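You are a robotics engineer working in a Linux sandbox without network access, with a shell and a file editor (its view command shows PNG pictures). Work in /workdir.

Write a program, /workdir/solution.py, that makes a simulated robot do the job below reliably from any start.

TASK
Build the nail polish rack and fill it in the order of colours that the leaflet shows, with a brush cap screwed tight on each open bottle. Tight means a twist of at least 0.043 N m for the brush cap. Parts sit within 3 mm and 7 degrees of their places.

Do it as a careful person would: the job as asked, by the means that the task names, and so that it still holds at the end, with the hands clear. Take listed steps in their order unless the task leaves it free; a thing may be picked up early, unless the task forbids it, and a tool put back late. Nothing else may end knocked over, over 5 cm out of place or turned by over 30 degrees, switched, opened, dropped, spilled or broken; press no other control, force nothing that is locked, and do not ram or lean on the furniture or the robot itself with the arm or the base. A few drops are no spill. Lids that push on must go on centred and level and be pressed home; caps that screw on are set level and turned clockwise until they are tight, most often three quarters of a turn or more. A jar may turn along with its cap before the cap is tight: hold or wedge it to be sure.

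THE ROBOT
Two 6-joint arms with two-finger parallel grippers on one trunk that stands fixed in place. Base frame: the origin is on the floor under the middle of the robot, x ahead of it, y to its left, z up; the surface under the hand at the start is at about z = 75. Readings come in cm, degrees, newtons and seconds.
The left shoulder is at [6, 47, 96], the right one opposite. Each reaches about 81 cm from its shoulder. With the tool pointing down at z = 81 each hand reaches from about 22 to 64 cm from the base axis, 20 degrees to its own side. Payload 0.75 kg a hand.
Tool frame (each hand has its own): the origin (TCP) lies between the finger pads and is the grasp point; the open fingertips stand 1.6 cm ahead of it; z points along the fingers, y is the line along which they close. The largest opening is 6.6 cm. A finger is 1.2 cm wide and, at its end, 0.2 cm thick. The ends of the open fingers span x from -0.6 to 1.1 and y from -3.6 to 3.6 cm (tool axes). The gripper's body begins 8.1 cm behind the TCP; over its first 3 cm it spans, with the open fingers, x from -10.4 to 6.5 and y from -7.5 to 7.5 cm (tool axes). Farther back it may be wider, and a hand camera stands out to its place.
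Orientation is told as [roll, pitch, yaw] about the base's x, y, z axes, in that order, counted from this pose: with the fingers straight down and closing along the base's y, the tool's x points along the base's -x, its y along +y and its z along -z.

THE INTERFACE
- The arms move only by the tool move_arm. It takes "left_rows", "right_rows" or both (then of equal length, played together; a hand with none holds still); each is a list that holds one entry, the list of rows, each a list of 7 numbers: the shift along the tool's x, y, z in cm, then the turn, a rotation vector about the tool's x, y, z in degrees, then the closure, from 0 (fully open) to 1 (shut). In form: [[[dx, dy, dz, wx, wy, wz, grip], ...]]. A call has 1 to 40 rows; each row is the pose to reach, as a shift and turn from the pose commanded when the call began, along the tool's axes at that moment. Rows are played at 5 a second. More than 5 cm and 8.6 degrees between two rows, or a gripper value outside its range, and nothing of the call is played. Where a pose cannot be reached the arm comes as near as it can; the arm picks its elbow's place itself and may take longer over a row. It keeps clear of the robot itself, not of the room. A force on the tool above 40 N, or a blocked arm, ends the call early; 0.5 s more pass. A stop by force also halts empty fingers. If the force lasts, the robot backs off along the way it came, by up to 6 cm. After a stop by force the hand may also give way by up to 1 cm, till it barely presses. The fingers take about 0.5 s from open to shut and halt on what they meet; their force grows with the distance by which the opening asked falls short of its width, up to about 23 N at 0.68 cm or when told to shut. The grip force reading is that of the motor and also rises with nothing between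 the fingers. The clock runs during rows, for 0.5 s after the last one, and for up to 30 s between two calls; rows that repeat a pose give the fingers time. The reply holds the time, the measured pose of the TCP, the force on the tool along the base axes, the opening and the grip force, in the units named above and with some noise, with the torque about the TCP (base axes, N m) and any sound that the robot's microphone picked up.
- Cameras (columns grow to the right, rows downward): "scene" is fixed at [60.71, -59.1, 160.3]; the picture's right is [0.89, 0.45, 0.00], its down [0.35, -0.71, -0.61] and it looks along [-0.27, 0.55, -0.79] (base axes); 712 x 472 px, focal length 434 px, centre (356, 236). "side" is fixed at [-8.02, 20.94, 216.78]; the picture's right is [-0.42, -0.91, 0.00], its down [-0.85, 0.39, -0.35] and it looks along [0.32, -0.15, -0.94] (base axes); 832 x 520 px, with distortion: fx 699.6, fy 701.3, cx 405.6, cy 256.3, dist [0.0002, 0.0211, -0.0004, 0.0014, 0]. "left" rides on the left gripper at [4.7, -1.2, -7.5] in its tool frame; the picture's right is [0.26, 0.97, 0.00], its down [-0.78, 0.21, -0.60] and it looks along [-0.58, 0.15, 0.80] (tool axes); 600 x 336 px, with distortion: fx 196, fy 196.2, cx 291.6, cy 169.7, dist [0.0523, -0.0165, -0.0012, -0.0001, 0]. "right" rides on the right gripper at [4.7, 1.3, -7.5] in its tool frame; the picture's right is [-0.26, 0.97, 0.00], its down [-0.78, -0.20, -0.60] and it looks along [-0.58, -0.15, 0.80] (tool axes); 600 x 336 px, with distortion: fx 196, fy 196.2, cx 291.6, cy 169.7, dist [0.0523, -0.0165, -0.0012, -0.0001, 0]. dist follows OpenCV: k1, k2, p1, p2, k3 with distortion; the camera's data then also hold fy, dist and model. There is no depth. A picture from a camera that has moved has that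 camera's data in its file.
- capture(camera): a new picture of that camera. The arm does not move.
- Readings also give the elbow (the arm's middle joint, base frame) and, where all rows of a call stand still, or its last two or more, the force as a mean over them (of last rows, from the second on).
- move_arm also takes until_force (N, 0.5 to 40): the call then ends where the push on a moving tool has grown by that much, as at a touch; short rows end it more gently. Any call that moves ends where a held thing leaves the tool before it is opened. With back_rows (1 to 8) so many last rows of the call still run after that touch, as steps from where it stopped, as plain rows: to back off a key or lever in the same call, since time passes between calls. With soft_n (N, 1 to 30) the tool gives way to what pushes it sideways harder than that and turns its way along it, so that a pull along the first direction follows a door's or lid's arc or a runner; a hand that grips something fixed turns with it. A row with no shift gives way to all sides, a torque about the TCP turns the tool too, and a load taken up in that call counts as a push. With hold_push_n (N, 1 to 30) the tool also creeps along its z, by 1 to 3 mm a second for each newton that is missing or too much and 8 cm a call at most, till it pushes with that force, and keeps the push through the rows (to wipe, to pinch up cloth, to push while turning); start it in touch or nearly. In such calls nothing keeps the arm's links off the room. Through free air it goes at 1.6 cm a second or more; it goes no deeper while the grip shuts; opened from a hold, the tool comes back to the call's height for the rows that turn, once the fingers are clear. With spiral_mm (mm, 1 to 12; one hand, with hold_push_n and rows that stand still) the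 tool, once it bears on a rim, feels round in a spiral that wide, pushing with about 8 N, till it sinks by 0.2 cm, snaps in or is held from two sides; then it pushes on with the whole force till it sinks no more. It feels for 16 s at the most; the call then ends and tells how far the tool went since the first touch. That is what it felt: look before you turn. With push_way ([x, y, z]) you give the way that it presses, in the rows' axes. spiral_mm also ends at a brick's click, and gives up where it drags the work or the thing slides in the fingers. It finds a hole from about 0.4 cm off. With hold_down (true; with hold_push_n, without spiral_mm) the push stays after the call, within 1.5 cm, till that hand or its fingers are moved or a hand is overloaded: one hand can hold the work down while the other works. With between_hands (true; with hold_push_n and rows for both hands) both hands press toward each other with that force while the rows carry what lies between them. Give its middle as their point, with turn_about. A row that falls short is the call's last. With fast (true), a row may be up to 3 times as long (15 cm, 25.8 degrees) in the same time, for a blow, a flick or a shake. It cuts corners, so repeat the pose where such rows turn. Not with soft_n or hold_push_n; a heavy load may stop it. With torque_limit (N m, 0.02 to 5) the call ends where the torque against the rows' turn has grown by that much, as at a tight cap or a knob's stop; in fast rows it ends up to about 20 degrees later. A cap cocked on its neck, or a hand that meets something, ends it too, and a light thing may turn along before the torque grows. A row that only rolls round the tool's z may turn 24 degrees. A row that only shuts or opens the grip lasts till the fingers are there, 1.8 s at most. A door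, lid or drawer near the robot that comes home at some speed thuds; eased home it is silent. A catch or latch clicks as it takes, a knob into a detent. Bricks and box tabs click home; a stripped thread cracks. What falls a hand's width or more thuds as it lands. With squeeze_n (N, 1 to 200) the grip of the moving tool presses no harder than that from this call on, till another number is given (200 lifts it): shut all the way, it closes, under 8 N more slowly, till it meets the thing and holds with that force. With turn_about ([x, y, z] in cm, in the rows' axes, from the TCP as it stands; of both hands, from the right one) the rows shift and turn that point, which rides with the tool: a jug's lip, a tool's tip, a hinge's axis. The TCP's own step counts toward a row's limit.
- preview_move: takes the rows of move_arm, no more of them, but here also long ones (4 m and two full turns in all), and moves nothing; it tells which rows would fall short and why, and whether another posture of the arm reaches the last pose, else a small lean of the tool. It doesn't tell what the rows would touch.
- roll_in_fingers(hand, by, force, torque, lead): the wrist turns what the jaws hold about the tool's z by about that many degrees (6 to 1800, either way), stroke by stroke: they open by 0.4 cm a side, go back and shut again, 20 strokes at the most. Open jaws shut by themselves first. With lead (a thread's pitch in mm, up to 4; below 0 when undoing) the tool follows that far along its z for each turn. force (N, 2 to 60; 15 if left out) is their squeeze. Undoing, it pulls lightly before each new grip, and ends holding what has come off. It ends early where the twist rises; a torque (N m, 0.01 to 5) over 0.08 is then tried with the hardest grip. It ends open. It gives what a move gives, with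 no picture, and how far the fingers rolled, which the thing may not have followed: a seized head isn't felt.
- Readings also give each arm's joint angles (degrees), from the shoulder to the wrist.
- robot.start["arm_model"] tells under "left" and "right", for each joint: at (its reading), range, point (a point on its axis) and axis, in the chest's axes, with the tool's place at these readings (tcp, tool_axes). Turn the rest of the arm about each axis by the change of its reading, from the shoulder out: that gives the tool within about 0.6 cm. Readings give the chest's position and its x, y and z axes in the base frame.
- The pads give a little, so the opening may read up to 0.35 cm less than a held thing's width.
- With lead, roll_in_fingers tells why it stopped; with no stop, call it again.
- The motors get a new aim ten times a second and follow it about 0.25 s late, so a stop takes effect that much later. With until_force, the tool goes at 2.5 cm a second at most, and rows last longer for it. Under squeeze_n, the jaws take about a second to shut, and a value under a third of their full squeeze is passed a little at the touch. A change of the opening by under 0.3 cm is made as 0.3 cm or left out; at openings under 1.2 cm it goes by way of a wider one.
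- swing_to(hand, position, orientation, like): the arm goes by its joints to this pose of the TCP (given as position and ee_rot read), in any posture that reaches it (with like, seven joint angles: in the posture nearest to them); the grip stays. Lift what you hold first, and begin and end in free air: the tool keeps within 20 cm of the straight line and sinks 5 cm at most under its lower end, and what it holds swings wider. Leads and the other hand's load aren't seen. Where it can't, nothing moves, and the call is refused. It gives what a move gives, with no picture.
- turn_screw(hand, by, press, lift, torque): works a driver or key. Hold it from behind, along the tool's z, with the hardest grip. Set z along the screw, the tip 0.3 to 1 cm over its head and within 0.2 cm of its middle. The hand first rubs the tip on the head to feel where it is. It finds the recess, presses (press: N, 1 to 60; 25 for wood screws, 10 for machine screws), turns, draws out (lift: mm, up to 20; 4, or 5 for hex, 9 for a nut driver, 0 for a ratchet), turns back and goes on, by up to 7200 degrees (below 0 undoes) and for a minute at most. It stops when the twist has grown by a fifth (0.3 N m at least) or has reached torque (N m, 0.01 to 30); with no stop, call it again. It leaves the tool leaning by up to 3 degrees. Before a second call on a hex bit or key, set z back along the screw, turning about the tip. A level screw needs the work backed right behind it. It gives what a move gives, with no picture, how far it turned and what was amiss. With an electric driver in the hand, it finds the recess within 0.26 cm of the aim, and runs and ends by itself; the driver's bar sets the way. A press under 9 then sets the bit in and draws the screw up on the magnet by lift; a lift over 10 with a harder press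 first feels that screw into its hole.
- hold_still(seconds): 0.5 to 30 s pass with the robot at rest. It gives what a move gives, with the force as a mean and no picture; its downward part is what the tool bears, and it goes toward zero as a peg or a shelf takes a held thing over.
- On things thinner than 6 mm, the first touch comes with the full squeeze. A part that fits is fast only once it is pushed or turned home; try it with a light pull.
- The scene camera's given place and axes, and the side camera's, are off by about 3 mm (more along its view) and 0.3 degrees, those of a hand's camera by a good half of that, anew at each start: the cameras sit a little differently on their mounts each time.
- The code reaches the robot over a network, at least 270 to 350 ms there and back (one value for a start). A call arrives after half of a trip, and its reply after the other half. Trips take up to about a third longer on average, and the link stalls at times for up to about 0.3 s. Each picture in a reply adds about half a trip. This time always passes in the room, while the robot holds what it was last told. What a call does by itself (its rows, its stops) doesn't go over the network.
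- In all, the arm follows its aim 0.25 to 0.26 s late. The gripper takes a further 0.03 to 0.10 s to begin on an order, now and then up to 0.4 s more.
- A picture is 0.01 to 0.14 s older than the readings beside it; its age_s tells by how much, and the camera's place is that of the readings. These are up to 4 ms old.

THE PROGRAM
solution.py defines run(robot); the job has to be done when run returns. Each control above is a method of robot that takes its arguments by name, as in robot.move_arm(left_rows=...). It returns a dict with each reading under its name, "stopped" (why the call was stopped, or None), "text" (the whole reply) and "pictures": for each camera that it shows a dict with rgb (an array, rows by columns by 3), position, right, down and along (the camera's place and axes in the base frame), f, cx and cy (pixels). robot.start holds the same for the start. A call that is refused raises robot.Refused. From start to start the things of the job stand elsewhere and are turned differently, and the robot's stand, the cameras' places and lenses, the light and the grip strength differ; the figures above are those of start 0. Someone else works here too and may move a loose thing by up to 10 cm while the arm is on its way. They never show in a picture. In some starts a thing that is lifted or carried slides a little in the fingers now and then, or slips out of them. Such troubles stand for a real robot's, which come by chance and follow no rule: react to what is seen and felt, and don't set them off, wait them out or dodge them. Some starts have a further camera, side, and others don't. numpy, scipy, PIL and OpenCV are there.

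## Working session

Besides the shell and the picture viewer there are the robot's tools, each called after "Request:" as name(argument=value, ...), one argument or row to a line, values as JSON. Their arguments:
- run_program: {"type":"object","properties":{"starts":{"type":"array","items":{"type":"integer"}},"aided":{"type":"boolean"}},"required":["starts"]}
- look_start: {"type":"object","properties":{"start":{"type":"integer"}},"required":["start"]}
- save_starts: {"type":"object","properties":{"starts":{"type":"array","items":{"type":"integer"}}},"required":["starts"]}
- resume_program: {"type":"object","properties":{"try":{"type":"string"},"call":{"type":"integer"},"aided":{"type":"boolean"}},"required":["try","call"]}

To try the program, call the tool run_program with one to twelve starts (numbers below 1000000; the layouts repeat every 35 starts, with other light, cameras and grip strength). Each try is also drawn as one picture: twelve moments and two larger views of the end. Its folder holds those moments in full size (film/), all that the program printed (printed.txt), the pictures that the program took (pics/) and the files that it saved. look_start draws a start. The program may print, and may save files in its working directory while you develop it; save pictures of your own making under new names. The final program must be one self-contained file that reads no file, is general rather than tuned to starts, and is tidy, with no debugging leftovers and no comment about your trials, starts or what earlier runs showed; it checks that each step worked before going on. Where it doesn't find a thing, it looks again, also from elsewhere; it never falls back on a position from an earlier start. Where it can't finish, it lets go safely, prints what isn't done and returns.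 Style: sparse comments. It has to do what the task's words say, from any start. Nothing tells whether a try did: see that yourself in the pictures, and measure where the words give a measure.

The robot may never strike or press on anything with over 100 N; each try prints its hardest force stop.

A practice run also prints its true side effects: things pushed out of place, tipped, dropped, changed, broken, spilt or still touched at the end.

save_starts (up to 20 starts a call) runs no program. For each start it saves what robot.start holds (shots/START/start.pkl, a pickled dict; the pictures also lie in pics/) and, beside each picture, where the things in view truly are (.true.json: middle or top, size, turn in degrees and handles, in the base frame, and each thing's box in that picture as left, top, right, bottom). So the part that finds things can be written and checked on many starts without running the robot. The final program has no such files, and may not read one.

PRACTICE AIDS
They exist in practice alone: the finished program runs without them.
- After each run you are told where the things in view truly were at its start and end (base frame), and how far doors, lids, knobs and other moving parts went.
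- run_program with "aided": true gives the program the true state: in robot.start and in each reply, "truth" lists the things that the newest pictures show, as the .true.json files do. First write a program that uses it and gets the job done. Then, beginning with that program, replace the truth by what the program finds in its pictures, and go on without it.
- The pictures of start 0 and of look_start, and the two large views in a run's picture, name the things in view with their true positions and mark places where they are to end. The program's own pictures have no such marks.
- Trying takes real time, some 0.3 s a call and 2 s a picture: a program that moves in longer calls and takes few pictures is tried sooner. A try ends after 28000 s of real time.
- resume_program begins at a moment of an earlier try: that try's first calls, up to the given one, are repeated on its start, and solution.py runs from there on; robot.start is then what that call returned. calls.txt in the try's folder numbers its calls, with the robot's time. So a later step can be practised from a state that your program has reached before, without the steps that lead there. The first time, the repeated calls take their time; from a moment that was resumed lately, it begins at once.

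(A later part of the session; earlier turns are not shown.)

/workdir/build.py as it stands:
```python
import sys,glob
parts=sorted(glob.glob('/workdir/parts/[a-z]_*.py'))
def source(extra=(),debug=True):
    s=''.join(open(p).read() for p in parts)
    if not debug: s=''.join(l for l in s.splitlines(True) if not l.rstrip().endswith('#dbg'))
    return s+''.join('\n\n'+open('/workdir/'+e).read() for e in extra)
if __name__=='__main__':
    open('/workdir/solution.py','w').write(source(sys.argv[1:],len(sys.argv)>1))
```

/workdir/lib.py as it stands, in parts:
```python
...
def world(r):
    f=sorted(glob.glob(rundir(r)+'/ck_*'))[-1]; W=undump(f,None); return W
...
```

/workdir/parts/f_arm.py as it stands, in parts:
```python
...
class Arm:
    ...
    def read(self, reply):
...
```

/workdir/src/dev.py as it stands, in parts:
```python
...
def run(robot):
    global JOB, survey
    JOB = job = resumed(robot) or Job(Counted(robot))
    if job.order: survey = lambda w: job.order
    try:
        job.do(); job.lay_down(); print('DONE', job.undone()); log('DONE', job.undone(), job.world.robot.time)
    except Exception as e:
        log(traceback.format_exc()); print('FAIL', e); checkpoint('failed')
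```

```bash
cd /workdir; cat parts/g_world.py; cat parts/d_filter.py
```

```text
# ---------------------------------------------------------------- the room, and ways through it

ROOM = np.array([solid((15, 140), both(120), (TABLE - 20, TABLE)), solid((-40, 17.8), both(61), (70, 83.2)),
                 *(rod(6.5, (83, 100), *shoulder[:2]) for shoulder in SHOULDER.values())])
PARKED = {'left': np.array([8.0, -20, 115, 0, 80, 0]), 'right': np.array([-8.0, -20, 115, 0, 80, 0])}


def limb(a, b, radius):
    return pose(frame(b - a, UP + 0.01 * EY), a), np.array([rod(radius, (-radius, norm(b - a) + radius))])


def forearm_skin(arm, q):
    elbow, wrist = links(q)[2][2:4]
    middle = elbow + np.linspace(0, 1, 7)[:, None] * (wrist - elbow)
    return apply(arm.mount, (middle[:, None] + 3.5 * np.vstack([np.eye(3), -np.eye(3)])).reshape(-1, 3))


def arm_skin(arm, q, tool_points):
    return np.vstack([apply(arm.pose_of(q), tool_points), forearm_skin(arm, q)])


def joint_room(q):
    """Degrees left to the nearest limit."""
    return -np.inf if q is None else min((q - JOINT_LOW).min(), (JOINT_HIGH - q).min())


class World:
    def __init__(self, robot):
        self.robot, self.known = robot, Filter()
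        self.arms = {name: Arm(robot, self.known, name) for name in SHOULDER}
        self.things, self.unseen, self.kept_free = [], [], []
        self.middle, self.edge = None, 0.0
        left, right = self.arms.values()
        left.other, right.other = right, left

    def add(self, kind, shape, T, spread, colour=None):
        self.things.append(Thing(self.known, kind, shape, T, spread, colour))
        return self.things[-1]

    def expect(self, kind, shape, near, colour=None):
        """Add a thing that is yet to be found."""
        thing = self.add(kind, shape, NOWHERE, ROUGHLY, colour)
        thing.last_seen = near
        return thing

    def all(self, kind):
        return [t for t in self.things if t.kind == kind]

    def loose(self):
        return [t for t in self.things if t.kind in ('side', 'tier', 'bottle', 'cap') and not t.place and not t.missing]

    def nearest_first(self, point):
        return sorted(self.arms.values(), key=lambda arm: norm(point - SHOULDER[arm.name]))

    def body_of(self, arm, stance=None, width=None):
        stance = stance or arm.stance
        shoulder, _, elbow, wrist = apply(arm.mount, links(stance.q)[2][:4])
        return [(arm.pose_at(stance), gripper_solids(arm.width if width is None else width)),
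                limb(shoulder, elbow, 4.5), limb(elbow, wrist, 3.5)]

    def obstacles(self, arm=None, without=()):
        placed = [(pose(), ROOM)] + self.unseen + [(t.T, t.shape.solids) for t in self.things if t not in without]
        return Solids(placed + (self.body_of(arm.other) if arm else []))

    def scenery(self, arms, thing):
        bodies = [part for arm in arms for part in self.body_of(arm)]
        caps = [(t.T, t.shape.solids[np.equal(t.shape.paints, 2)]) for t in self.things if t.shape.paints and t is not thing]
        platform = pose(), np.array([solid((-40, self.edge), both(61), (70, 83.2))])
        return Scenery([(t.T, t.shape.solids) for t in self.things] + bodies, bodies + caps + [platform])

    def blockers(self, view, thing=None):
        fresh = view.arm is None or view.stance is view.arm.stance
        return self.scenery([arm for arm in self.arms.values() if fresh and arm is not view.arm], thing)

    def raised(self, arm, q, height, back=0.0):
        T = arm.pose_of(q)
        home = unit((SHOULDER[arm.name] - T[:3, 3]) * (1, 1, 0))
        for inward in (0, 0.15, 0.4, 0.8, 1.5):
            found = arm.solve(shift(height * UP + (height * inward + back) * home) @ T)
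            if joint_room(found) > -4:
                return found
        return q - np.array([0, 1.2 * height, 0, 0, 0, 0])

    def route(self, arm, goal):
        """Joint angles to go through so that the arm and what it holds stay clear of everything, or None."""
        solids = self.obstacles(arm, [arm.held])
        points = gripper_skin(arm.width)[::2]
        if arm.held:
            points = np.vstack([points, apply(arm.held.local, arm.held.shape.skin)])

        def room(q):
            skin = arm_skin(arm, q, points)
            over_table = (arm.pose_of(q)[0, 3] - self.edge) / 2 if arm.held else 3.0
            return min(solids.distance(skin, 3.0).min(), over_table)

        ends = [(arm.pose_of(q)[:3, 3], min(room(q), 2.5) - 0.25) for q in (arm.q, goal)]

        def shortfall(a, b):
            far, turned = gap(forward(a), forward(b))
            worst = 0.0
            for s in np.linspace(0, 1, int(max(far / 1.5, turned / 8, np.abs(b - a).max() / 8)) + 3)[1:]:
                q = a + (b - a) * s
                at = arm.pose_of(q)[:3, 3]
                worst = max(worst, min(2.5, *(least + 0.25 * norm(at - p) for p, least in ends)) - room(q))
            return worst

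        low, high = sorted(p[2] for p, _ in ends)
        best = (np.inf, None)
        levels = (low + 3, high + 3, high + 6, high + 10, high + 15, high + 22, high + 30)
        for back, level in [(0, None), *itertools.product((0, 8, 16), levels)]:
            stops = [arm.q, goal]
            if level is not None:
                stops[1:1] = [self.raised(arm, q, max(level - p[2], 0), back) for q, (p, _) in zip(stops, ends)]
            worst = max(shortfall(a, b) for a, b in zip(stops, stops[1:]))
            if worst < best[0]:
                best = (worst, stops[1:])
            if worst == 0:
                break
        return best[1] if best[0] < 1.5 else None

    def go(self, arm, goal, speed=1.0):
        q = goal if goal.ndim == 1 else arm.solve(goal)
        if joint_room(q) < -5:
            raise Failed('a pose is out of reach')
        if np.abs(q - arm.q).max() < 0.3:
            return
        other = arm.other
        stops = self.route(arm, q) if self.apart(arm, q) > 3 else None
        if stops is None and not self.parked(other):
            self.park(other)
        stops = stops or self.route(arm, q)
        if stops is None:
            raise Failed('there is no free way')
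        if arm.sweep(stops, speed)['stopped']:
            raise Failed('the arm was stopped on its way')

    def apart(self, arm, q):
        """How far the arm would be from the other one."""
        return Solids(self.body_of(arm.other)).distance(arm_skin(arm, q, gripper_skin(arm.width)), 8).min()

    def parked(self, arm):
        return np.abs(arm.q - PARKED[arm.name]).max() < 6

    def park(self, arm):
        if not self.parked(arm):
            stops = self.route(arm, PARKED[arm.name])
            if stops is None or arm.sweep(stops)['stopped']:
                raise Failed('an arm cannot be drawn back')

    def open_up(self, arm):
        """Open the fingers wide, once they are clear of everything."""
        if arm.grip > 0:
            if self.obstacles(arm).distance(apply(arm.T, gripper_skin(OPEN))).min() < 1.5:
                self.go(arm, self.raised(arm, arm.q, 8))
            arm.open_to(OPEN)

    def viewpoint(self, arm, solids, target, distance, direction, roll, room=3.0):
        """Joint angles that put the arm's camera at a distance and direction from a point, or None."""
        ray = -unit(np.asarray(direction, float))
        away = unit((target - SHOULDER[arm.name]) * (1, 1, 0))
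        aim = frame(np.array([-0.4, -0.14 * np.sign(arm.eye[1, 3]), 1]), -EX)
        R = frame(ray, away + 0.3 * UP) @ rz(roll) @ aim.T
        q = arm.solve(pose(R, target - distance * ray - R @ arm.eye[:3, 3]))
        if joint_room(q) < 0 or solids.distance(arm_skin(arm, q, gripper_skin(arm.width)), room + 1).min() < room:
            return None
        return q

    def vantage(self, arm, thing, also=()):
        """Joint angles from which the arm's camera best pins a thing down, together with other views."""
        solids, view = self.obstacles(arm, [arm.held]), copy.copy(arm.view)
        blockers, view.arm, T = self.scenery([arm.other], thing), None, thing.T
        points = thing.shape.skin[::len(thing.shape.skin) // 20]
        moves = np.vstack([adjoint(shift(-p))[:3] for p in points])

        def information(view):
            sight = Sight(view, thing.shape.edges[::2], inv(view.T) @ T, blockers)
            if sight.count < 8:
                return np.zeros((6, 6))
            J = sight.lay(np.zeros(6))[2]
            H = J.T @ (J * sight.share[:, None]) * min(1, 12 / sight.count)
            depth = np.r_[unit(inv(sight.seen)[:3, 3] - points.mean(0)), 0, 0, 0]
            return H - np.outer(H @ depth, H @ depth) / (depth @ H @ depth + 1)

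        known = np.diag([4, 4, 4, 0.02, 0.02, 0.02]) + sum(information(other) for other in also)

        def cost(q):
            view.given = arm.pose_of(q) @ arm.eye
            return np.log(dots(moves @ np.linalg.inv(known + information(view)), moves).mean()) + np.abs(q - arm.q).max() / 400

        def is_new(q):
            return all(other.arm is not arm or norm((arm.pose_of(q) @ arm.eye - other.T)[:3, 3]) > 9 for other in also)

        found = [(cost(arm.q) - 0.3, arm.q)] if self.apart(arm, arm.q) > 4 and is_new(arm.q) else []
        for distance, around, up in itertools.product((15, 20, 26), range(0, 360, 30), (8, 22, 38, 55)):
            direction = heading(around + 2 * up) + np.tan(up * RAD) * UP
            for roll in (0, 60, -60, 120, -120, 180):
                q = self.viewpoint(arm, solids, thing.middle, distance, direction, roll)
                if q is not None and self.apart(arm, q) > 4 and is_new(q):
                    found.append((cost(q), q))
                    break
        return [q for _, q in sorted(found, key=lambda f: f[0])]

    def turn_to(self, arm, thing, also=()):
        """Bring the arm's camera to see a thing, without making the other arm move."""
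        for q in self.vantage(arm, thing, also)[:5]:
            stops = [] if q is arm.q else self.route(arm, q)
            if stops is not None:
                return not stops or not arm.sweep(stops)['stopped']
        return False

    def find_fingers(self, arm, view):
        """Refine where the camera sits on the hand."""
        match = fit(self.known, arm, finger_edges(), [View.unmasked(view)])
        if match and match.support > 0.6:
            believe(self.known, match)
            view.mask_fingers()

    def track(self, thing, views, margin=0.0):
        """Refine a thing's pose. True if it was found, False if it is not there, None if it is out of sight."""
        match = fit(self.known, thing, thing.shape.edges, views, self.blockers, thing.likeness)
        if match is None or match.total < 12:
            return None
        found = bool(match.support > thing.least_support + margin and match.surprise < 45)
        log('     ', str(thing), 'b%.1f n%d s%.2f x%.0f' % (match.blur, match.total, match.support, match.surprise), '' if found else 'NO')  #dbg
        snap(self, thing, match, found)  #dbg
        if found:
            believe(self.known, match)
        return found

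    def settle(self, thing, guesses, spread, views, least=None):
        """Try a thing at several poses and keep the one that fits best. True if any does."""
        tried = []
        for T in guesses:
            thing.put(T, spread)
            match = fit(self.known, thing, thing.shape.edges, views, self.blockers, thing.likeness)
            if match and match.total > 12:
                tried.append((match.merit, T, match))
        _, T, match = max(tried, key=lambda t: t[0], default=(0, thing.T, None))
        thing.put(T, spread)
        log('     settle', str(thing), np.array([t[0] for t in tried]))  #dbg
        if match is None or match.support < (least or thing.least_support):
            return False
        believe(self.known, match)
        return True

    def fixed_views(self):
        names = [name for name in self.robot.start['pictures'] if name not in self.arms]
        return [View(self.robot.capture(camera=name)['pictures'][name]) for name in names]

    def look(self, *arms, but=None):
        """New pictures, in which the trays and the rack show where the cameras are."""
        views = [arm.look() for arm in arms]
        for mark in self.all('base') + self.all('tray') + [t for t in self.all('side') + self.all('tier') if t.place]:
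            if mark is not but:
                self.track(mark, views, max(0.6 - mark.least_support, 0))
        return views


# ---------------------------------------------------------------- what is known, and how well

class Filter:
    """One Kalman filter over the errors of the arms, the cameras and the poses of all things."""

    SIZE = 260

    def __init__(self):
        self.x = np.zeros(self.SIZE)
        self.P = np.zeros((self.SIZE, self.SIZE))
        self.used = 0

    def block(self, spread):
        part = slice(self.used, self.used + len(spread))
        self.used = part.stop
        self.restart(part, np.diag(np.square(spread)))
        return part

    def restart(self, part, covariance):
        self.x[part] = self.P[part] = self.P[:, part] = 0
        self.P[part, part] = covariance

    def fade(self, part, keep, spread):
        self.x[part] *= keep
        self.P[part] *= keep
        self.P[:, part] *= keep
        self.P[part, part] += np.diag(np.square(spread)) * (1 - keep ** 2)

    def own(self, part, T):
        """How a frame at T moves in the world with its six errors."""
        J = np.zeros((6, self.SIZE))
        J[:, part] = adjoint(T)
        return J


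def spread_about(T, axes, spread):
    """Covariance of the pose T in its own frame, from spreads along and about other axes."""
    A = adjoint(pose(T[:3, :3].T @ axes))
    return A @ np.diag(np.square(spread)) @ A.T


NOWHERE, ROUGHLY = shift(0, 0, -100), (0.2, 0.2, 0.2, 7, 7, 7)


class Thing:
    """A rigid thing. It lies in the world, or rides on a holder: a hand or another thing."""

    def __init__(self, known, kind, shape, T, spread, colour=None):
        self.known, self.kind, self.shape, self.colour = known, kind, shape, colour
        self.part = known.block(np.ones(6))
        self.holder, self.anchor = None, T
        self.place, self.last_seen, self.identified, self.mirages = None, None, kind != 'bottle', []
        self.turned, self.tight = 0.0, True
        self.least_support = {'tier': 0.68, 'side': 0.4}.get(kind, 0.5)
        self.put(T, spread)

    def __str__(self):
        return f'{self.colour} {self.kind}' if self.colour else self.kind

    def likeness(self, shares, paint):
        return 0.5 + 0.5 * verdicts(self.colour)[paint[:, None], tone_cell(shares)]

    @property
    def local(self):
        return self.anchor @ twist(self.known.x[self.part])

    @property
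    def T(self):
        return self.local if self.holder is None else self.holder.T @ self.local

    @property
    def at(self):
        return self.T[:3, 3]

    @property
    def middle(self):
        return apply(self.T, self.shape.solids[0, :3])

    @property
    def missing(self):
        return self.at[2] < 0

    def vanish(self):
        if not self.missing:
            self.last_seen = self.middle
        self.put(NOWHERE, ROUGHLY)

    def jacobian(self):
        J = self.known.own(self.part, self.T)
        return J if self.holder is None else J + self.holder.jacobian()

    def put(self, T, spread, holder=None):
        """Start anew from the pose T; it and its spread are told in the holder's axes."""
        self.holder, self.anchor = holder, T
        self.known.restart(self.part, spread_about(T, np.eye(3), spread))

    def doubt(self, spread):
        self.known.P[self.part, self.part] += spread_about(self.local, np.eye(3), spread)

    def hand_over(self, holder):
        """Change the holder and keep what is known of the pose."""
        known, T = self.known, self.T
        B = adjoint(inv(T)) @ (self.jacobian() - (0 if holder is None else holder.jacobian()))
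        known.P[self.part] = B @ known.P
        known.P[:, self.part] = known.P @ B.T
        known.x[self.part] = 0
        self.holder, self.anchor = holder, T if holder is None else inv(holder.T) @ T

    def spread_from(self, other, point):
        """How unsure a point of this thing is, as seen from another frame."""
        B = adjoint(inv(self.T @ shift(point))) @ (self.jacobian() - other.jacobian())
        return np.sqrt(np.maximum(np.diag(B @ self.known.P @ B.T), 0))


class Solids:
    """Many solids in the world, to measure distances and to block rays."""

    def __init__(self, placed):
        placed = [(T, s) for T, s in placed if len(s)]
        self.R = np.concatenate([np.broadcast_to(T[:3, :3], (len(s), 3, 3)) for T, s in placed])
        self.middle = np.vstack([apply(T, s[:, :3]) for T, s in placed])
        self.half = np.vstack([s[:, 3:6] for _, s in placed])
        self.corner = np.concatenate([s[:, 6] for _, s in placed])
        extent = (np.abs(self.R) * self.half[:, None]).sum(2)
        self.low, self.high = self.middle - extent, self.middle + extent

    def near(self, low, high):
        return np.flatnonzero(((self.low < high) & (self.high > low)).all(1))

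    def distance(self, points, most=2.0):
        """Signed distance of each point from the nearest solid, counted up to most."""
        k = self.near(points.min(0) - most, points.max(0) + most)
        found = np.full(len(points), float(most))
        k_at, p_at = np.nonzero(((points > self.low[k, None] - most) & (points < self.high[k, None] + most)).all(2))
        if len(p_at):
            k = k[k_at]
            d = np.abs(np.einsum('ni,nij->nj', points[p_at] - self.middle[k], self.R[k])) - self.half[k]
            x, y = d[:, 0] + self.corner[k], d[:, 1] + self.corner[k]
            side = np.hypot(np.maximum(x, 0), np.maximum(y, 0)) + np.minimum(np.maximum(x, y), 0) - self.corner[k]
            d = np.hypot(np.maximum(side, 0), np.maximum(d[:, 2], 0)) + np.minimum(np.maximum(side, d[:, 2]), 0)
            np.minimum.at(found, p_at, d)
        return found

    def hide(self, eye, points, spare=0.15):
        """Which points cannot be seen from the eye."""
        k = self.near(np.minimum(points.min(0), eye), np.maximum(points.max(0), eye))
        half = self.half[k] - 0.05 - 0.3 * self.corner[k, None] * (1, 1, 0)
        start = np.einsum('ki,kij->kj', eye - self.middle[k], self.R[k])
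        outside = (np.abs(start) > half).any(1)
        k, half, start = k[outside], half[outside, None], start[outside, None]
        ray = points - eye
        step = 1 / (ray @ self.R[k] + 1e-9)
        a, b = (-half - start) * step, (half - start) * step
        enter, leave = np.minimum(a, b).max(2), np.maximum(a, b).min(2)
        return ((enter < leave) & (leave > 0) & (enter < 1 - spare / np.linalg.norm(ray, axis=1))).any(0)


class Scenery(Solids):
    """Solids that hide what is behind them. Against the dark ones, the outline of a dark thing is lost too."""

    def __init__(self, placed, dark):
        super().__init__(placed)
        self.dark = Solids(dark)

    def spoil(self, eye, points, dark):
        lost = self.hide(eye, points)
        if dark.any():
            ray = points[dark] - eye
            to_table = (eye[2] - TABLE) / np.maximum(-ray[:, 2:], 1e-3)
            lost[dark] |= self.dark.hide(eye, eye + ray * np.minimum(to_table, 6))
        return lost
```

```bash
cd /workdir; cat > /tmp/e1.py <<'EOF'
s = open('src/dev.py').read()
s = s.replace("""    if job.order: survey = lambda w: job.order
""", """    if job.order: survey = lambda w: job.order
    job.__dict__.setdefault('trouble', '')
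    for t in job.world.things:
        for k, v in (('mirages', []), ('turned', 0.0), ('tight', True)): t.__dict__.setdefault(k, v)
""")
open('src/dev.py', 'w').write(s)
EOF
python3 /tmp/e1.py; python3 build.py src/harness.py src/dev.py; cat parts/i_plan.py; ./lc 041_start23 "ck 5[0-9][0-9]" 60 | tail -40
```

```text
# ---------------------------------------------------------------- choosing grasps

MOST_TILT = 62


class Grasps:
    """Ways to pinch a thing: tool poses in its frame, with widths and costs. A rough grasp does not lie flat on it."""

    def __init__(self, shape, found, rough=False):
        self.T, self.width, self.cost, self.round = (np.array([f[k] for f in found]) for k in range(4))
        self.own, self.checked, self.rough = Solids([(pose(), shape.solids)]), {}, rough

    def fits(self, k):
        if k not in self.checked:
            self.checked[k] = self.own.distance(apply(self.T[k], gripper_skin(self.width[k] + 0.7)), 0.3).min() > 0.1
        return self.checked[k]


def leaning(closing, tilt):
    """Turn of a tool that closes along a level heading and leans about it."""
    pointing = turn(heading(closing) * tilt) @ -UP
    return frame(pointing, cross(heading(closing), pointing))


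def pinches(shape, *families):
    return Grasps(shape, [(pose(leaning(closing, tilt), point) @ shift(-PAD_X, 0, depth - TIP), width, cost, len(closings) > 4)
                          for point, depth, width, closings, leans, cost in families for closing in closings for tilt in leans])


def rough_grasps(world, thing):
    """Any way to get the fingers round a thing that lies where no clean grasp is to be had."""
    T, found = resting(world, thing), []
    skin = apply(T, np.vstack([skin_of(s, 0.25) for s in thing.shape.solids]))
    middle, axis = apply(T, thing.shape.solids[0, :3]), T[:3, thing.shape.solids[0, 3:6].argmax()]
    above, length = middle[2] - skin[:, 2].min(), thing.shape.solids[0, 3:6].max()
    across = np.arctan2(axis[1], axis[0]) / RAD + 90
    alongs = (0, -0.6, 0.6) + (-1.6, -2.1) * (thing.kind == 'cap')
    for along, skew, tilt, roll in itertools.product(alongs, ALL_ROUND, tilts(60, 12), (0, -12, 12, -24, 24)):
        R, point = leaning(across + skew, tilt) @ rx(roll), middle + along * length * axis
        points = (skin - point) @ R
        sides = points[np.abs(points[:, 0]) < 0.9, 1]
        width = np.ptp(sides)
        depth = min(0.9, (above - 0.15 - 0.5 * abs(R[2, 0]) - (width / 2 + 0.6) * abs(R[2, 1])) / max(-R[2, 2], 0.1))
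        if width < OPEN - 0.7 and depth > 0.1:
            tool = pose(R, point) @ shift(-PAD_X, (sides.min() + sides.max()) / 2, depth - TIP)
            askew = abs(wrap(skew, 180))
            found.append((inv(T) @ tool, width, 2 * np.sin(2 * askew * RAD) ** 2 + askew / 90 + abs(along) + 0.9 - depth, False))
    return Grasps(thing.shape, found, rough=True)


def tilts(most, step=7.5):
    return np.arange(-most, most + (most < 180), step)


BODY_GRASPS = [((0, 0, z), 0.7, 2 * BODY_HALF, SQUARE, tilts(180), cost) for z, cost in ((2.1, 0), (2.55, 0.1), (3.0, 0.4))]
GRASPS = {
    SIDE: pinches(SIDE, *[((0, y, z), 0.9, 0.6, (0, 180), tilts(60), cost)
                          for y, z, cost in ((0.6, -1.0, 0), (2.2, -0.8, 0.2), (-1, -1.2, 0.4), (4, 0.6, 0.6))]),
    TIER: pinches(TIER, *[((x, 0, 0.3), 0.65, 4.2, (90, 270), tilts(60), 0.3 * abs(x)) for x in (0, -1.5, 1.5, -3, 3, -4.8, 4.8)]),
    BOTTLE[False]: pinches(BOTTLE[False], *BODY_GRASPS, ((0, 0, 4.4), 0.35, 2 * NECK_RADIUS, ALL_ROUND, tilts(180, 15), 2.5)),
    BOTTLE[True]: pinches(BOTTLE[True], *BODY_GRASPS, *[((0, 0, 5.3), depth, 1.7, ALL_ROUND, tilts(180, 15), cost)
                                                        for depth, cost in ((0.8, 0.8), (0.35, 1.3))]),
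    CAP: pinches(CAP, *[((0, 0, z), depth, 1.7, ALL_ROUND, tilts(180), cost) for z, depth, cost in
                        ((1.8, 0.9, 0), (1.8, 0.6, 0.15), (1.8, 0.3, 0.6), (2.8, 0.45, 1.2), (0.7, 0.45, 1.5))])}
SKIN_MARGIN = np.minimum(0.08 + 0.05 * (TIP - gripper_skin(0)[:, 2]), 0.8)


def way_out(T):
    """Upward, but between the fingers."""
    return unit(UP - T[2, 1] * T[:3, 1])


def backed(T, height):
    return shift(height * way_out(T)) @ T


def clearance(solids, T, opening):
    """The room that the hand has at T and on its way there."""
    skin = apply(T, gripper_skin(opening))
    room = (solids.distance(skin, 1.4) - SKIN_MARGIN).min()
    for height in (0.9, 2.0, 4.0):
        if room > -0.3:
            room = min(room, (solids.distance(skin + height * way_out(T), 1.4) - SKIN_MARGIN).min())
    return room


class Station:
    """A pose of a thing, with what it costs to take it there, or to let it go at a goal."""

    def __init__(self, grasps, solids, T=None, goal=None):
        T, weight = (goal.T, 1.0 if goal.mouths else 0.5) if goal else (T, 0.5)
        self.T, self.solids, self.taking, self.goal = T, solids, goal is None, goal
        self.grasps, self.costs, self.rooms = grasps, {}, {}
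        self.tools = T @ self.grasps.T
        tilt = np.arccos(np.clip(-self.tools[:, 2, 2], -1, 1)) / RAD
        self.least = np.where(tilt < MOST_TILT, weight * (tilt / 40) ** 2 + (self.tools[:, 2, 1] / 0.35) ** 2, np.inf)

    def opening(self, k):
        """The best opening for a grasp and the room that it leaves."""
        if k not in self.rooms:
            best = (-np.inf, 0)
            for extra in (1.8, 1.2, 0.8) if self.taking else (1.2, 0.7):
                opening = min(self.grasps.width[k] + extra, OPEN)
                inside = extra / 2 - (0.25 if self.taking else 0)
                if inside > best[0]:
                    best = max(best, (min(clearance(self.solids, self.tools[k], opening), inside), opening))
            self.rooms[k] = best
        return self.rooms[k]

    def cost(self, arm, k):
        if (arm, k) not in self.costs:
            self.costs[arm, k] = self.least[k] + self.strain(arm, k)
        return self.costs[arm, k]

    def strain(self, arm, k):
        q = arm.solve(self.tools[k])
        reach = joint_room(q)
        if reach < -2 * self.grasps.rough or joint_room(arm.solve(backed(self.tools[k], 5))) < -3 or not self.grasps.fits(k):
            return np.inf
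        room = self.opening(k)[0]
        if room < -0.15 or self.solids.distance(forearm_skin(arm, q)).min() < 1.5:
            return np.inf
        return max(0, 1 - reach / 14) ** 2 * 1.5 + max(0, 1 - room / 0.4) ** 2 * 1.5


class Leg:
    """One carry: which hand takes a thing how, and where it sets it down."""

    def __init__(self, cost=np.inf, arm=None, k=None, start=None, end=None):
        self.cost = self.total = cost
        self.arm, self.k, self.start, self.end = arm, k, start, end


def best_leg(world, start, ends, bound=np.inf, shunned=()):
    least = np.array([start.least + end.least + start.grasps.cost for end in ends])
    best = Leg(bound)
    for index in np.argsort(least, None):
        e, k = divmod(int(index), least.shape[1])
        if least[e, k] >= best.cost:
            break
        for arm in world.arms.values():
            cost = start.grasps.cost[k] + start.cost(arm, k)
            cost += sum(1.5 for hand, T in shunned if hand is arm and gap(T, start.tools[k])[1] < 25)
            if cost + ends[e].least[k] < best.cost:
                cost += ends[e].cost(arm, k)
                if cost < best.cost:
                    best = Leg(cost, arm, k, start, ends[e])
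    return best


# ---------------------------------------------------------------- places

SIDE_HEIGHT, ROW_Y = BASE_TOP - SIDE_FOOT, np.mean(SLOT_Y)
CAP_REST, EXTRA_LEG = 0.68, 2.5


class Place:
    """Where a thing is to go. Its point lead meets a rim at each of the heights in mouths."""

    def __init__(self, holder, local, lead=(0, 0, 0), mouths=(), sway=0.0, twirl=0.0, slack=0.3, final=True):
        self.holder, self.local, self.lead, self.mouths = holder, local, np.array(lead, float), mouths
        self.sway, self.twirl, self.slack, self.final = sway, twirl, slack, final

    @property
    def T(self):
        return self.local if self.holder is None else self.holder.T @ self.local

    def offset(self, thing, point=None):
        point = self.lead if point is None else point
        return apply(thing.T, point) - apply(self.T, point)

    def rise(self, thing):
        """How far any part of the thing stands above where it belongs."""
        ends = thing.shape.skin * (0, 0, 1) if thing.kind == 'cap' else thing.shape.skin
        return self.offset(thing, ends)[:, 2].max()

    def holds(self, thing):
        ends = np.array([self.lead, thing.shape.solids[0, :3]]) if thing.kind == 'cap' else thing.shape.skin
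        return np.linalg.norm(self.offset(thing, ends)[:, :2], axis=1).max() < 0.9 and -1.2 < self.rise(thing) < self.slack + 0.2


def tier_pose(row):
    return shift(0, ROW_Y + row * ROW_PITCH, SIDE_HEIGHT + SIDE_STEP + row * ROW_RISE + 0.8)


def pocket_pose(row, column):
    return tier_pose(row) @ shift(column * POCKET_PITCH, 0, 0.8 - POCKET_DEPTH)


def side_place(holder, local, final=True):
    return Place(holder, local, (0, 0, -4.4), [1.0], 0.12, 3, final=final)


def side_places(base, x):
    return [side_place(base, shift(x, ROW_Y, SIDE_HEIGHT))]


def side_stands(world, side):
    """The ways in which a side can stand in a free holder of its tray, or in a free slot of the base."""
    stands = [(world.all('tray')[0], flat(x, y, 4.5, yaw)) for x, y in HOLDERS for yaw in (-90, 90)]
    stands += [(world.all('base')[0], flat(x, ROW_Y, SIDE_HEIGHT, yaw)) for x in both(SLOT_X) for yaw in (0, 180)]
    others = [t for t in world.all('side') if t is not side]
    return [(holder, local) for holder, local in stands if all(norm(t.at - apply(holder.T, local[:3, 3])) > 4 for t in others)]


def tier_places(base, row):
    return [Place(base, tier_pose(row) @ pose(rz(a)), (0, 0, -0.8), [TAB_HEIGHT], 0.15, 6) for a in (0, 180)]


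def bottle_places(tier, row, column):
    pocket = inv(tier.place.local) @ pocket_pose(row, column)
    return [Place(tier, pocket @ pose(rz(a)), mouths=[POCKET_DEPTH], twirl=20) for a in SQUARE]


def cap_places(bottle):
    mouths = np.array([NECK_TOP - BRUSH_TIP, NECK_TOP]) - CAP_SEAT - CAP_REST
    return [Place(bottle, flat(0, 0, CAP_SEAT + CAP_REST, a), (0, 0, BRUSH_TIP), list(mouths), slack=0.65) for a in ALL_ROUND]


def levelled(R):
    """The nearest orientation with one axis upright."""
    k = np.abs(R[2]).argmax()
    axis = R[:, k] * np.sign(R[2, k])
    return turn(unit(cross(axis, UP)) * angle(axis, UP)) @ R


def rest_places(world, thing, count=7, hanging=False):
    """Groups of like places at which a thing can be set down on the way, in the open;
    or at which it can be let go just as it is hanging in the fingers."""
    if thing.kind == 'side' and not hanging:
        return [[side_place(holder, local, False)] for holder, local in side_stands(world, thing)]
    middle = thing.shape.solids[0, :3]
    skin = thing.shape.skin - middle
    others = Solids([(t.T, t.shape.solids[t.kind == 'tray':]) for t in world.things if t is not thing]
                    + world.kept_free + [(pose(), ROOM[1:])])
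    spots = patch(world.middle, (-14, 12), (-42, 42), 1.0, TABLE + 1).reshape(-1, 3)
    level = np.ptp(ground(world, spots[:, None] + 2.4 * np.array([heading(a) for a in ALL_ROUND])), axis=1) == 0
    worth = others.distance(spots, np.linalg.norm(skin, axis=1).max() + 4)
    worth = np.where((worth > 2.8) & level, worth, -np.inf) - 0.04 * np.linalg.norm(spots - world.all('base')[0].at, axis=1)
    upright = [[rz(a + b) for b in SQUARE] for a in (0, 30, 60)] * (thing.kind == 'bottle')
    lying = [[rz(a) @ levelled(thing.T[:3, :3])] for a in range(0, 360, 45)]
    if thing.kind != 'tier' and abs(thing.T[2, 2]) > 0.7:
        lying = [] if upright else [[rz(a) @ ry(90) @ rz(b) for b in ALL_ROUND] for a in range(0, 360, 90)]
    if hanging:
        upright, lying = [], [[leaning(a, tilt) @ thing.local[:3, :3]] for a in range(0, 360, 45) for tilt in tilts(45, 15)]
        skin = np.vstack([skin, apply(inv(thing.local), both_fingers(FINGER_SKIN[:12], thing.holder.width + 1)) - middle])
    groups = []
    for _ in range(count):
        if worth.max() > -np.inf:
            spot = spots[worth.argmax()]
            far = np.linalg.norm(spots - spot, axis=1)
            worth -= np.where(far < 4, np.inf, np.maximum(0, 1 - far / 14) * 6)
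            for group in upright + lying:
                hull = skin @ group[0].T + spot
                lift = UP * (ground(world, hull) - hull[:, 2]).max()
                if np.ptp(ground(world, hull)) == 0 and hull[:, 0].min() > world.edge + 2 and others.distance(hull + lift).min() > 0.9:
                    groups.append([Place(None, pose(R, spot + lift) @ shift(-middle), middle, slack=0.8, final=False) for R in group])
    return groups


def resting(world, thing):
    """The pose of a thing, lifted out of the ground."""
    hull = apply(thing.T, thing.shape.skin)
    return shift(0, 0, max(0, (ground(world, hull) - hull[:, 2]).max()) * (thing.kind in ('bottle', 'cap'))) @ thing.T


def plan(world, thing, places=(), shunned=(), directly=False, ignoring=()):
    """The first leg of the cheapest way to one of the places; with no places, to a free spot."""
    solids, grasps = world.obstacles(without=[thing, *ignoring]), GRASPS[thing.shape]
    start, ends = Station(grasps, solids, resting(world, thing)), [Station(grasps, solids, goal=place) for place in places]
    best = best_leg(world, start, ends, shunned=shunned) if ends else Leg()
    if directly or best.cost < EXTRA_LEG + 1.5:
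        return best
    for group in rest_places(world, thing):
        first = best_leg(world, start, [Station(grasps, solids, goal=place) for place in group], best.total - EXTRA_LEG, shunned)
        if first.arm:
            left = best.total - EXTRA_LEG - first.cost
            second = best_leg(world, Station(grasps, solids, group[0].T), ends, min(left, 15)).cost if ends else 0
            first.total = first.cost + EXTRA_LEG + second + (abs(group[0].T[2, 2]) < 0.7) * (thing.kind == 'bottle')
            if first.total < best.total:
                best = first
    return best


def ends_for_held(world, arm, places):
    """What it costs to let go at these places, with the thing as it now lies in the fingers."""
    grasps = Grasps(arm.held.shape, [(inv(arm.held.local), arm.width + 0.1, 0, False)])
    grasps.checked[0], solids = True, world.obstacles(without=[arm.held])
    ends = [Station(grasps, solids, goal=place) for place in places]
    return [Leg(end.cost(arm, 0), arm, 0, None, end) for end in ends]


def plan_fetch(world, thing, shunned=()):
    """A leg that brings a thing into the open with a rough grasp, the same side up."""
    solids, grasps = world.obstacles(without=[thing]), rough_grasps(world, thing)
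    up = levelled(thing.T[:3, :3])[2]
    ends = [Station(grasps, solids, goal=place) for place, *_ in rest_places(world, thing) if place.T[2, :3] @ up > 0.99]
    return best_leg(world, Station(grasps, solids, resting(world, thing)), ends, shunned=shunned) if ends else Leg()

== ck 519 carried orange t=1113
LEG red right .81 .81 True w 1.70 tilts .66 .15 [.6 3.5 .46 2.9 ] [49.82 -11.13 77.31] .66| red b0.9 n69 s0.63 x2 | red b1.1 n87 s0.75 x1 | red b2.6 n52 s0.79 x4 
in hand [.08 .05 -.22 .59 -.87 .51] [.02 .03 .07 .36 .35 .85] 1.67| red b0.8 n50 s0.52 x1 | red b0.8 n51 s0.42 x0 NO| red b8.7 n51 s0.46 x1 NO| red b1.0 n59 s0.49 x1 NO| red b8.7 n59 s0.54 x5 NO| red b1.1 n64 s0.51 x1 
hover [-. -.1 1.68] [.02 .02 .04 .3 .26 .7 ]| red b2.2 n35 s0.54 x1 
sunk [.04 .03 .04] .31 .05| red b2.3 n74 s0.60 x1 
END red [.03 -. -.06] 1.22 TRUE [-.08 -.07 . ] tilt .0
== ck 551 carried red t=1176
LEG cap right 3.21 3.21 True w 1.70 tilts 31.34 59.62 [.31 2.9 .39 2.9 ] [35.92 -25.93 76.47] 91.34| cap b2.3 n64 s0.89 x3 | cap b1.2 n65 s0.87 x4 | cap b2.3 n41 s0.81 x2 
in hand [.14 -.03 .16 .01 -.21 -.18] [.05 .02 .03 .41 1.82 1.39] 1.63| cap b0.7 n19 s0.80 x1 | teal b1.5 n80 s0.97 x3 | cap b0.7 n44 s0.75 x8 
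hover [-.01 -.13 3.57] [.11 .03 .03 .44 1.27 1.53]| teal b0.7 n58 s0.61 x5 | cap b0.9 n40 s0.52 x4 
brush [.01 -.05 .49] [.04 -.08 .49]| teal b0.6 n50 s0.72 x1 | cap b1.2 n43 s0.53 x7 
sunk [.11 -.06 -.01] 1.26 -.01| cap b2.4 n78 s0.79 x6 
END cap [.14 -.21 -.08] 2.50 unseen
== ck 590 carried cap t=1255| cap b1.7 n45 s0.69 x4 | teal b0.4 n19 s0.61 x1 
twister [.03 .05 -.1 ] .66| cap b1.8 n37 s0.68 x2 | teal b0.4 n19 s0.57 x0 
stroke teal False .66 .30 [-.04 -.05 4.05] 1.75
== ck 603 stroke t=1307
twister [.05 -.12 .21] .30| cap b1.7 n34 s0.02 x0 NO| cap b5.6 n34 s0.33 x14 NO
TROUBLE the cap is not where it was 613
== ck 613 trouble t=1342| cap b1.9 n69 s0.06 x3 NO| cap b9.6 n69 s0.53 x11 NO| pinned cap .10 .27 .16| pinned cap .33 .39 .20| pinned cap .11 .30 .15| pinned cap .08 .22 .25| pinned cap .59 .59 .22| pinned cap .59 .43 .36| pinned cap .59 .44 .35| pinned cap .37 .26 .26| pinned cap .37 .30 .29| pinned cap .37 .27 .18
```

Request:
resume_program(
  try="041_start23",
  call=603,
)

```text
start 23: the program ran to its end; ended at 4536 s after 1238 calls; force stops 0; side effects: none; picture: runs/044_start23/film.png
truly, at the start (base frame, cm): polish rack base middle [42.1, 7.0, 75.7], turned -3.0 degrees; stepped side middle [36.9, 24.5, 80.1], turned -90.0 degrees; stepped side middle [52.1, 24.5, 80.1], turned -90.0 degrees; pocket tier middle [35.0, 39.5, 76.4], turned -90.0 degrees; pocket tier middle [41.5, 45.8, 76.4], turned -96.0 degrees; pocket tier middle [54.7, 43.0, 76.4], turned -142.0 degrees; polish bottle middle [49.6, -11.0, 79.1], turned -75.0 degrees; polish bottle middle [44.6, -12.4, 79.1], turned 176.0 degrees; polish bottle middle [42.7, -19.5, 79.1], turned 156.0 degrees; polish bottle middle [65.1, -23.9, 76.3], turned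 166.0 degrees; polish bottle middle [32.4, -31.5, 78.0], turned 25.0 degrees; polish bottle middle [31.6, -43.0, 76.3], turned -26.0 degrees; polish bottle middle [26.5, -25.2, 76.3], turned -81.0 degrees; polish bottle middle [39.7, -13.1, 78.0], turned -43.0 degrees; polish bottle middle [34.3, -11.6, 78.0], turned -21.0 degrees; brush cap middle [59.2, -7.6, 75.9], turned 142.0 degrees
truly, at the end (base frame, cm): polish rack base middle [35.4, 1.3, 75.7], turned -2.0 degrees; stepped side middle [43.6, 2.1, 79.9], turned -2.0 degrees; stepped side middle [27.2, 2.9, 79.9], turned -2.0 degrees; pocket tier middle [35.4, 2.5, 81.1], turned 178.0 degrees; pocket tier middle [35.2, -2.2, 78.5], turned -2.0 degrees; pocket tier middle [35.6, 7.2, 83.7], turned -3.0 degrees; polish bottle middle [30.5, -1.9, 81.6], turned 89.0 degrees; polish bottle middle [35.2, -2.2, 81.6], turned -180.0 degrees; polish bottle middle [40.1, -2.3, 81.6], turned -2.0 degrees; polish bottle middle [30.6, 2.7, 84.2], turned 89.0 degrees; polish bottle middle [35.4, 2.5, 83.1], turned 180.0 degrees; polish bottle middle [40.2, 2.3, 84.2], turned 178.0 degrees; polish bottle middle [30.8, 7.3, 85.7], turned 88.0 degrees; polish bottle middle [35.5, 7.1, 85.7], turned 177.0 degrees; polish bottle middle [40.3, 6.5, 85.9], turned -3.0 degrees; brush cap middle [40.2, 6.1, 87.7], turned -96.0 degrees
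Trouble: the brown bottle has no cap where the fingers feel for it.
Trouble: the brown bottle is not where it was.
Trouble: the brown bottle has no cap where the fingers feel for it.
Trouble: the cap on the pink bottle does not tighten.
Trouble: the pink bottle has no cap where the fingers feel for it.
Trouble: the brown bottle is not where it was.
Trouble: the cap cannot be taken.
Trouble: the brown bottle has no cap where the fingers feel for it.
Trouble: the brown bottle has moved.
Trouble: the brown bottle has no cap where the fingers feel for it.
Trouble: the cap cannot be taken.
Trouble: the brown bottle has no cap where the fingers feel for it.
Trouble: the brown bottle is not where it was.
DONE ['the brown bottle is not in its place', 'the purple bottle has no tight cap', 'the brown bottle has no tight cap']
```

```bash
cd /workdir; ./lg 044_start23 "twister|rolled|risen|TROUBLE|stopped|== ck|LEG|sunk|END" | cut -c1-220 | head -150
```

```text
== ck 603 surveyed t=0 cpu=1
twister [.01 .1 .07] 4.18 F [3. -4. 5.] w 4.18
rolled -146.03 145.58 291.62 -.26 [-.05 .13 -.62] F [-2. 1. 8.] w 1.73
risen [-.08 -.06 .11] False
== ck 613 stroke t=1340 cpu=1
twister [-.06 .09 .14] 4.22 F [3. -4. 5.] w 4.22
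 #622 stopped: stopped in row 36 (left hand): the torque grew by the amount asked; the commanded pose is now the measured one
rolled -146.30 99.80 537.71 -.30 [.33 .73 -.9 ] F [-1. 3. 1.] w 1.33
risen [-.14 -.03 -.43] True
== ck 624 stroke t=1378 cpu=2
twister [.04 -.04 -.1 ] 4.22 F [3. -3. 4.] w 4.22
 #631 stopped: stopped in row 11 (left hand): the torque grew by the amount asked; the commanded pose is now the measured one
rolled 38.53 95.83 595.02 -.19 [-.02 .12 -.36] F [-4. 5. .] w 1.63
risen [-.09 .1 -.45] True
== ck 633 stroke t=1401 cpu=2
twister [.03 -.04 .1 ] 4.22 F [3. -4. 5.] w 4.22
 #640 stopped: stopped in row 6 (left hand): the torque grew by the amount asked; the commanded pose is now the measured one
rolled 35.24 61.50 621.27 -.21 [.03 .18 -.31] F [6. -9. 4.] w 1.63
risen [-.01 .04 -.54] True
== ck 642 stroke t=1422 cpu=2
twister [.03 -.07 .15] 4.25 F [1. -3. 4.] w 4.25
 #649 stopped: stopped in row 14 (left hand): the torque grew by the amount asked; the commanded pose is now the measured one
rolled 1.33 79.77 699.72 -.11 [.14 .31 -.26] F [-4. 4. -2.] w 1.67
risen [-.04 .09 -.51] True
== ck 651 stroke t=1445 cpu=2
twister [.04 .04 -.04] 4.22 F [2. -5. 4.] w 4.22
 #660 stopped: stopped in row 7 (left hand): the torque grew by the amount asked; the commanded pose is now the measured one
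rolled 19.13 44.12 724.70 -.15 [.06 .09 -.25] F [7. -9. 4.] w 1.67
risen [-.09 .07 -.54] True
== ck 662 stroke t=1469 cpu=2
== ck 662 screwed t=1469 cpu=2
LEG cap right 3.76 3.76 True w 1.70 tilts 31.45 60.86 [.18 2.9 .6 2.9 ] [58.64 -8.61 75.84] 91.45
sunk [-.06 .11 -.09] .23 -.09
END cap [.14 -.01 -.12] .33 
== ck 693 carried cap t=1527 cpu=5
twister [.02 .02 .01] 4.25 F [3. -3. 6.] w 4.25
rolled -146.13 145.75 291.88 -.10 [-.02 -.01 -.39] F [6. -5. 12.] w 1.70
risen [.07 .18 .06] False
== ck 706 stroke t=1572 cpu=5
twister [. .12 .02] 4.25 F [1. -2. 5.] w 4.25
rolled -146.31 145.80 583.99 -.07 [-.03 .04 -.4 ] F [-3. 3. 6.] w 1.73
risen [.02 -.08 -.12] False
== ck 716 stroke t=1609 cpu=5
twister [.11 -.04 .03] 4.18 F [3. -3. 5.] w 4.18
 #724 stopped: stopped in row 23 (left hand): the torque grew by the amount asked; the commanded pose is now the measured one
rolled -146.20 5.79 735.98 -.19 [.02 .09 -.37] F [-. 1. 1.] w 1.67
risen [-.04 .05 -.56] True
== ck 726 stroke t=1641 cpu=5
twister [.03 -.03 -.06] 4.22 F [3. -4. 6.] w 4.22
 #734 stopped: stopped in row 18 (left hand): the held thing left the tool; the commanded pose is now the measured one
rolled -54.86 70.41 861.25 -.23 [.05 .47 -.94] F [3. -3. 2.] w .00
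risen [.04 -. -.09] True
TROUBLE the brown bottle has no cap where the fingers feel for it 736
== ck 736 trouble t=1668 cpu=6
LEG brown bottle left .20 .20 True w 2.70 tilts 7.11 7.46 [.34 3.9 .4 3.9 ] [40.2 6.59 85.31] 14.22
TROUBLE the brown bottle is not where it was 752
== ck 752 trouble t=1712 cpu=8
LEG brown bottle left .21 .21 True w 2.70 tilts 7.23 7.46 [.35 3.9 .37 3.9 ] [40.22 6.57 85.33] 14.31
sunk [.12 -.14 .77] .45 .78
sunk [.1 -.01 .73] 1.37 .77
sunk [.3 .14 -.17] 1.82 -.12
END brown bottle [.46 .14 -.07] 2.17 
== ck 811 carried brown bottle t=1832 cpu=14
twister [.05 -.13 .09] 3.94 F [2. -4. 4.] w 3.94
rolled -146.06 145.84 1153.15 -.08 [-.04 -.15 -.35] F [. -. 8.] w .82
risen [-.02 .02 .09] False
TROUBLE the brown bottle has no cap where the fingers feel for it 822
== ck 822 trouble t=1874 cpu=14
twister [-.01 -.03 -.05] 4.18 F [1. . 4.] w 4.18
rolled -146.26 145.23 1444.65 -.17 [-.15 -.19 -.36] F [5. -8. 12.] w 1.53
risen [.02 .09 .07] False
== ck 836 stroke t=1916 cpu=16
twister [-.14 . .23] 4.22 F [4. -3. 5.] w 4.22
 #845 stopped: stopped in row 16 (left hand): the held thing left the tool; the commanded pose is now the measured one
rolled -146.29 -37.38 1553.56 .03 [-.27 .45 -.95] F [-. 1. -1.] w .00
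risen [-.02 .15 -.43] True
TROUBLE the brown bottle has no cap where the fingers feel for it 847
== ck 847 trouble t=1948 cpu=16
LEG brown bottle left .25 .25 True w 2.70 tilts 14.50 .02 [.35 3.9 .4 3.9 ] [40.08 6.76 85.28] 14.50
sunk [-.09 .04 .06] .21 .06
END brown bottle [-.09 .11 -.09] 1.05 
== ck 874 carried brown bottle t=2002 cpu=18
twister [-. -.08 .09] 3.94 F [3. -2. 5.] w 3.94
 #886 stopped: stopped in row 26 (left hand): the torque grew by the amount asked; the commanded pose is now the measured one
rolled -146.05 34.95 1734.56 -.29 [-. .37 -.39] F [2. -3. 4.] w 1.63
risen [-.08 -. -.5 ] True
== ck 888 stroke t=2041 cpu=19
twister [.01 .04 -.02] 4.22 F [. -. 5.] w 4.22
 #895 stopped: stopped in row 7 (left hand): the torque grew by the amount asked; the commanded pose is now the measured one
rolled -25.71 9.98 1770.25 -.22 [-.17 .23 -.33] F [-. -. 1.] w 1.67
risen [-.06 -.07 -.32] True
== ck 897 stroke t=2062 cpu=19
twister [-.01 .06 .11] 4.15 F [3. -3. 4.] w 4.15
 #904 stopped: stopped in row 11 (left hand): the torque grew by the amount asked; the commanded pose is now the measured one
rolled -50.44 15.19 1835.89 -.15 [-.21 .45 -.38] F [-2. 3. 2.] w 1.67
risen [.05 -.03 -.36] True
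== ck 906 stroke t=2085 cpu=19
twister [-.01 .02 .06] 4.15 F [3. -3. 5.] w 4.15
 #913 stopped: stopped in row 13 (left hand): the torque grew by the amount asked; the commanded pose is now the measured one
rolled -45.11 37.07 1918.06 -.06 [-.2 .68 -.37] F [3. -3. 3.] w 1.63
risen [-.08 .06 -.35] True
== ck 915 stroke t=2108 cpu=19
twister [-.05 .01 -.02] 4.25 F [3. -3. 5.] w 4.25
 #922 stopped: stopped in row 16 (left hand): the torque grew by the amount asked; the commanded pose is now the measured one
rolled -23.58 68.39 2010.03 -.21 [.12 .45 -.38] F [-1. 4. 2.] w 1.63
risen [-.08 -.11 -.39] True
== ck 924 stroke t=2131 cpu=19
twister [-.01 -.04 .13] 4.18 F [2. -4. 5.] w 4.18
 #931 stopped: stopped in row 10 (left hand): the torque grew by the amount asked; the commanded pose is now the measured one
rolled 6.97 59.34 2062.41 -.15 [-.06 .35 -.33] F [1. -1. 2.] w 1.63
risen [-.09 .04 -.46] True
== ck 933 stroke t=2152 cpu=20
twister [.02 .03 -.15] 4.25 F [1. -1. 5.] w 4.25
rolled -1.38 146.01 2209.80 -.31 [-.04 -.09 -.31] F [1. -2. 7.] w 1.09
risen [-.06 -. -.27] False
TROUBLE the brown bottle has no cap where the fingers feel for it 942
== ck 942 trouble t=2177 cpu=20
twister [.06 -.03 .06] 4.22 F [3. -4. 4.] w 4.22
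 #954 stopped: stopped in row 28 (left hand): the held thing left the tool; the commanded pose is now the measured one
rolled -146.19 52.27 2408.26 -.25 [.1 .43 -.79] F [3. -2. 2.] w .00
risen [-.06 .03 -.67] True
TROUBLE the brown bottle has no cap where the fingers feel for it 956
== ck 956 trouble t=2223 cpu=21
LEG cap right .60 5.94 False w 1.70 tilts 3.06 .00 [.51 3.5 .5 2.9 ] [51.31 -21.9 76.44] 93.06
sunk [-.08 .04 -.03] .72 .02
END cap [-.06 -.04 -.17] 1.80 
== ck 984 carried cap t=2288 cpu=28
LEG cap right 2.84 2.84 True w 1.70 tilts 46.74 46.06 [.24 2.9 .6 2.9 ] [34.34 -30.21 76.29] 91.74
sunk [.04 -.13 -.11] 1.47 -.11
END cap [.07 -.23 -.13] 2.32 
== ck 1020 carried cap t=2352 cpu=30
twister [.05 -.15 .19] 4.22 F [3. -2. 5.] w 4.22
rolled -146.23 145.82 292.05 .00 [.08 -.01 -.34] F [4. -8. 9.] w 1.70
risen [-.12 -.05 -.36] False
== ck 1032 stroke t=2390 cpu=30
twister [. -. -.08] 4.18 F [2. -2. 4.] w 4.18
rolled -146.24 145.88 584.16 -.25 [-.13 .02 -.51] F [3. -3. 10.] w 1.70
risen [-.08 .04 -.38] False
== ck 1043 stroke t=2429 cpu=31
twister [-.02 .03 -.23] 4.22 F [-5. 6. 1.] w 4.22
 #1052 stopped: stopped in row 23 (left hand): the torque grew by the amount asked; the commanded pose is now the measured one
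rolled -145.99 11.83 741.98 -.28 [-.09 .17 -.39] F [5. -5. 4.] w 1.67
risen [-.02 .07 -.4 ] True
== ck 1054 stroke t=2462 cpu=31
twister [-.02 -.03 .06] 4.25 F [2. -2. 5.] w 4.25
 #1061 stopped: stopped in row 17 (left hand): the torque grew by the amount asked; the commanded pose is now the measured one
rolled -48.94 64.52 855.44 -.11 [-.05 .4 -.36] F [-4. 6. -1.] w 1.63
risen [-.02 .09 -.39] True
== ck 1063 stroke t=2488 cpu=31
twister [-.1 .03 -.12] 4.22 F [2. -2. 5.] w 4.22
```

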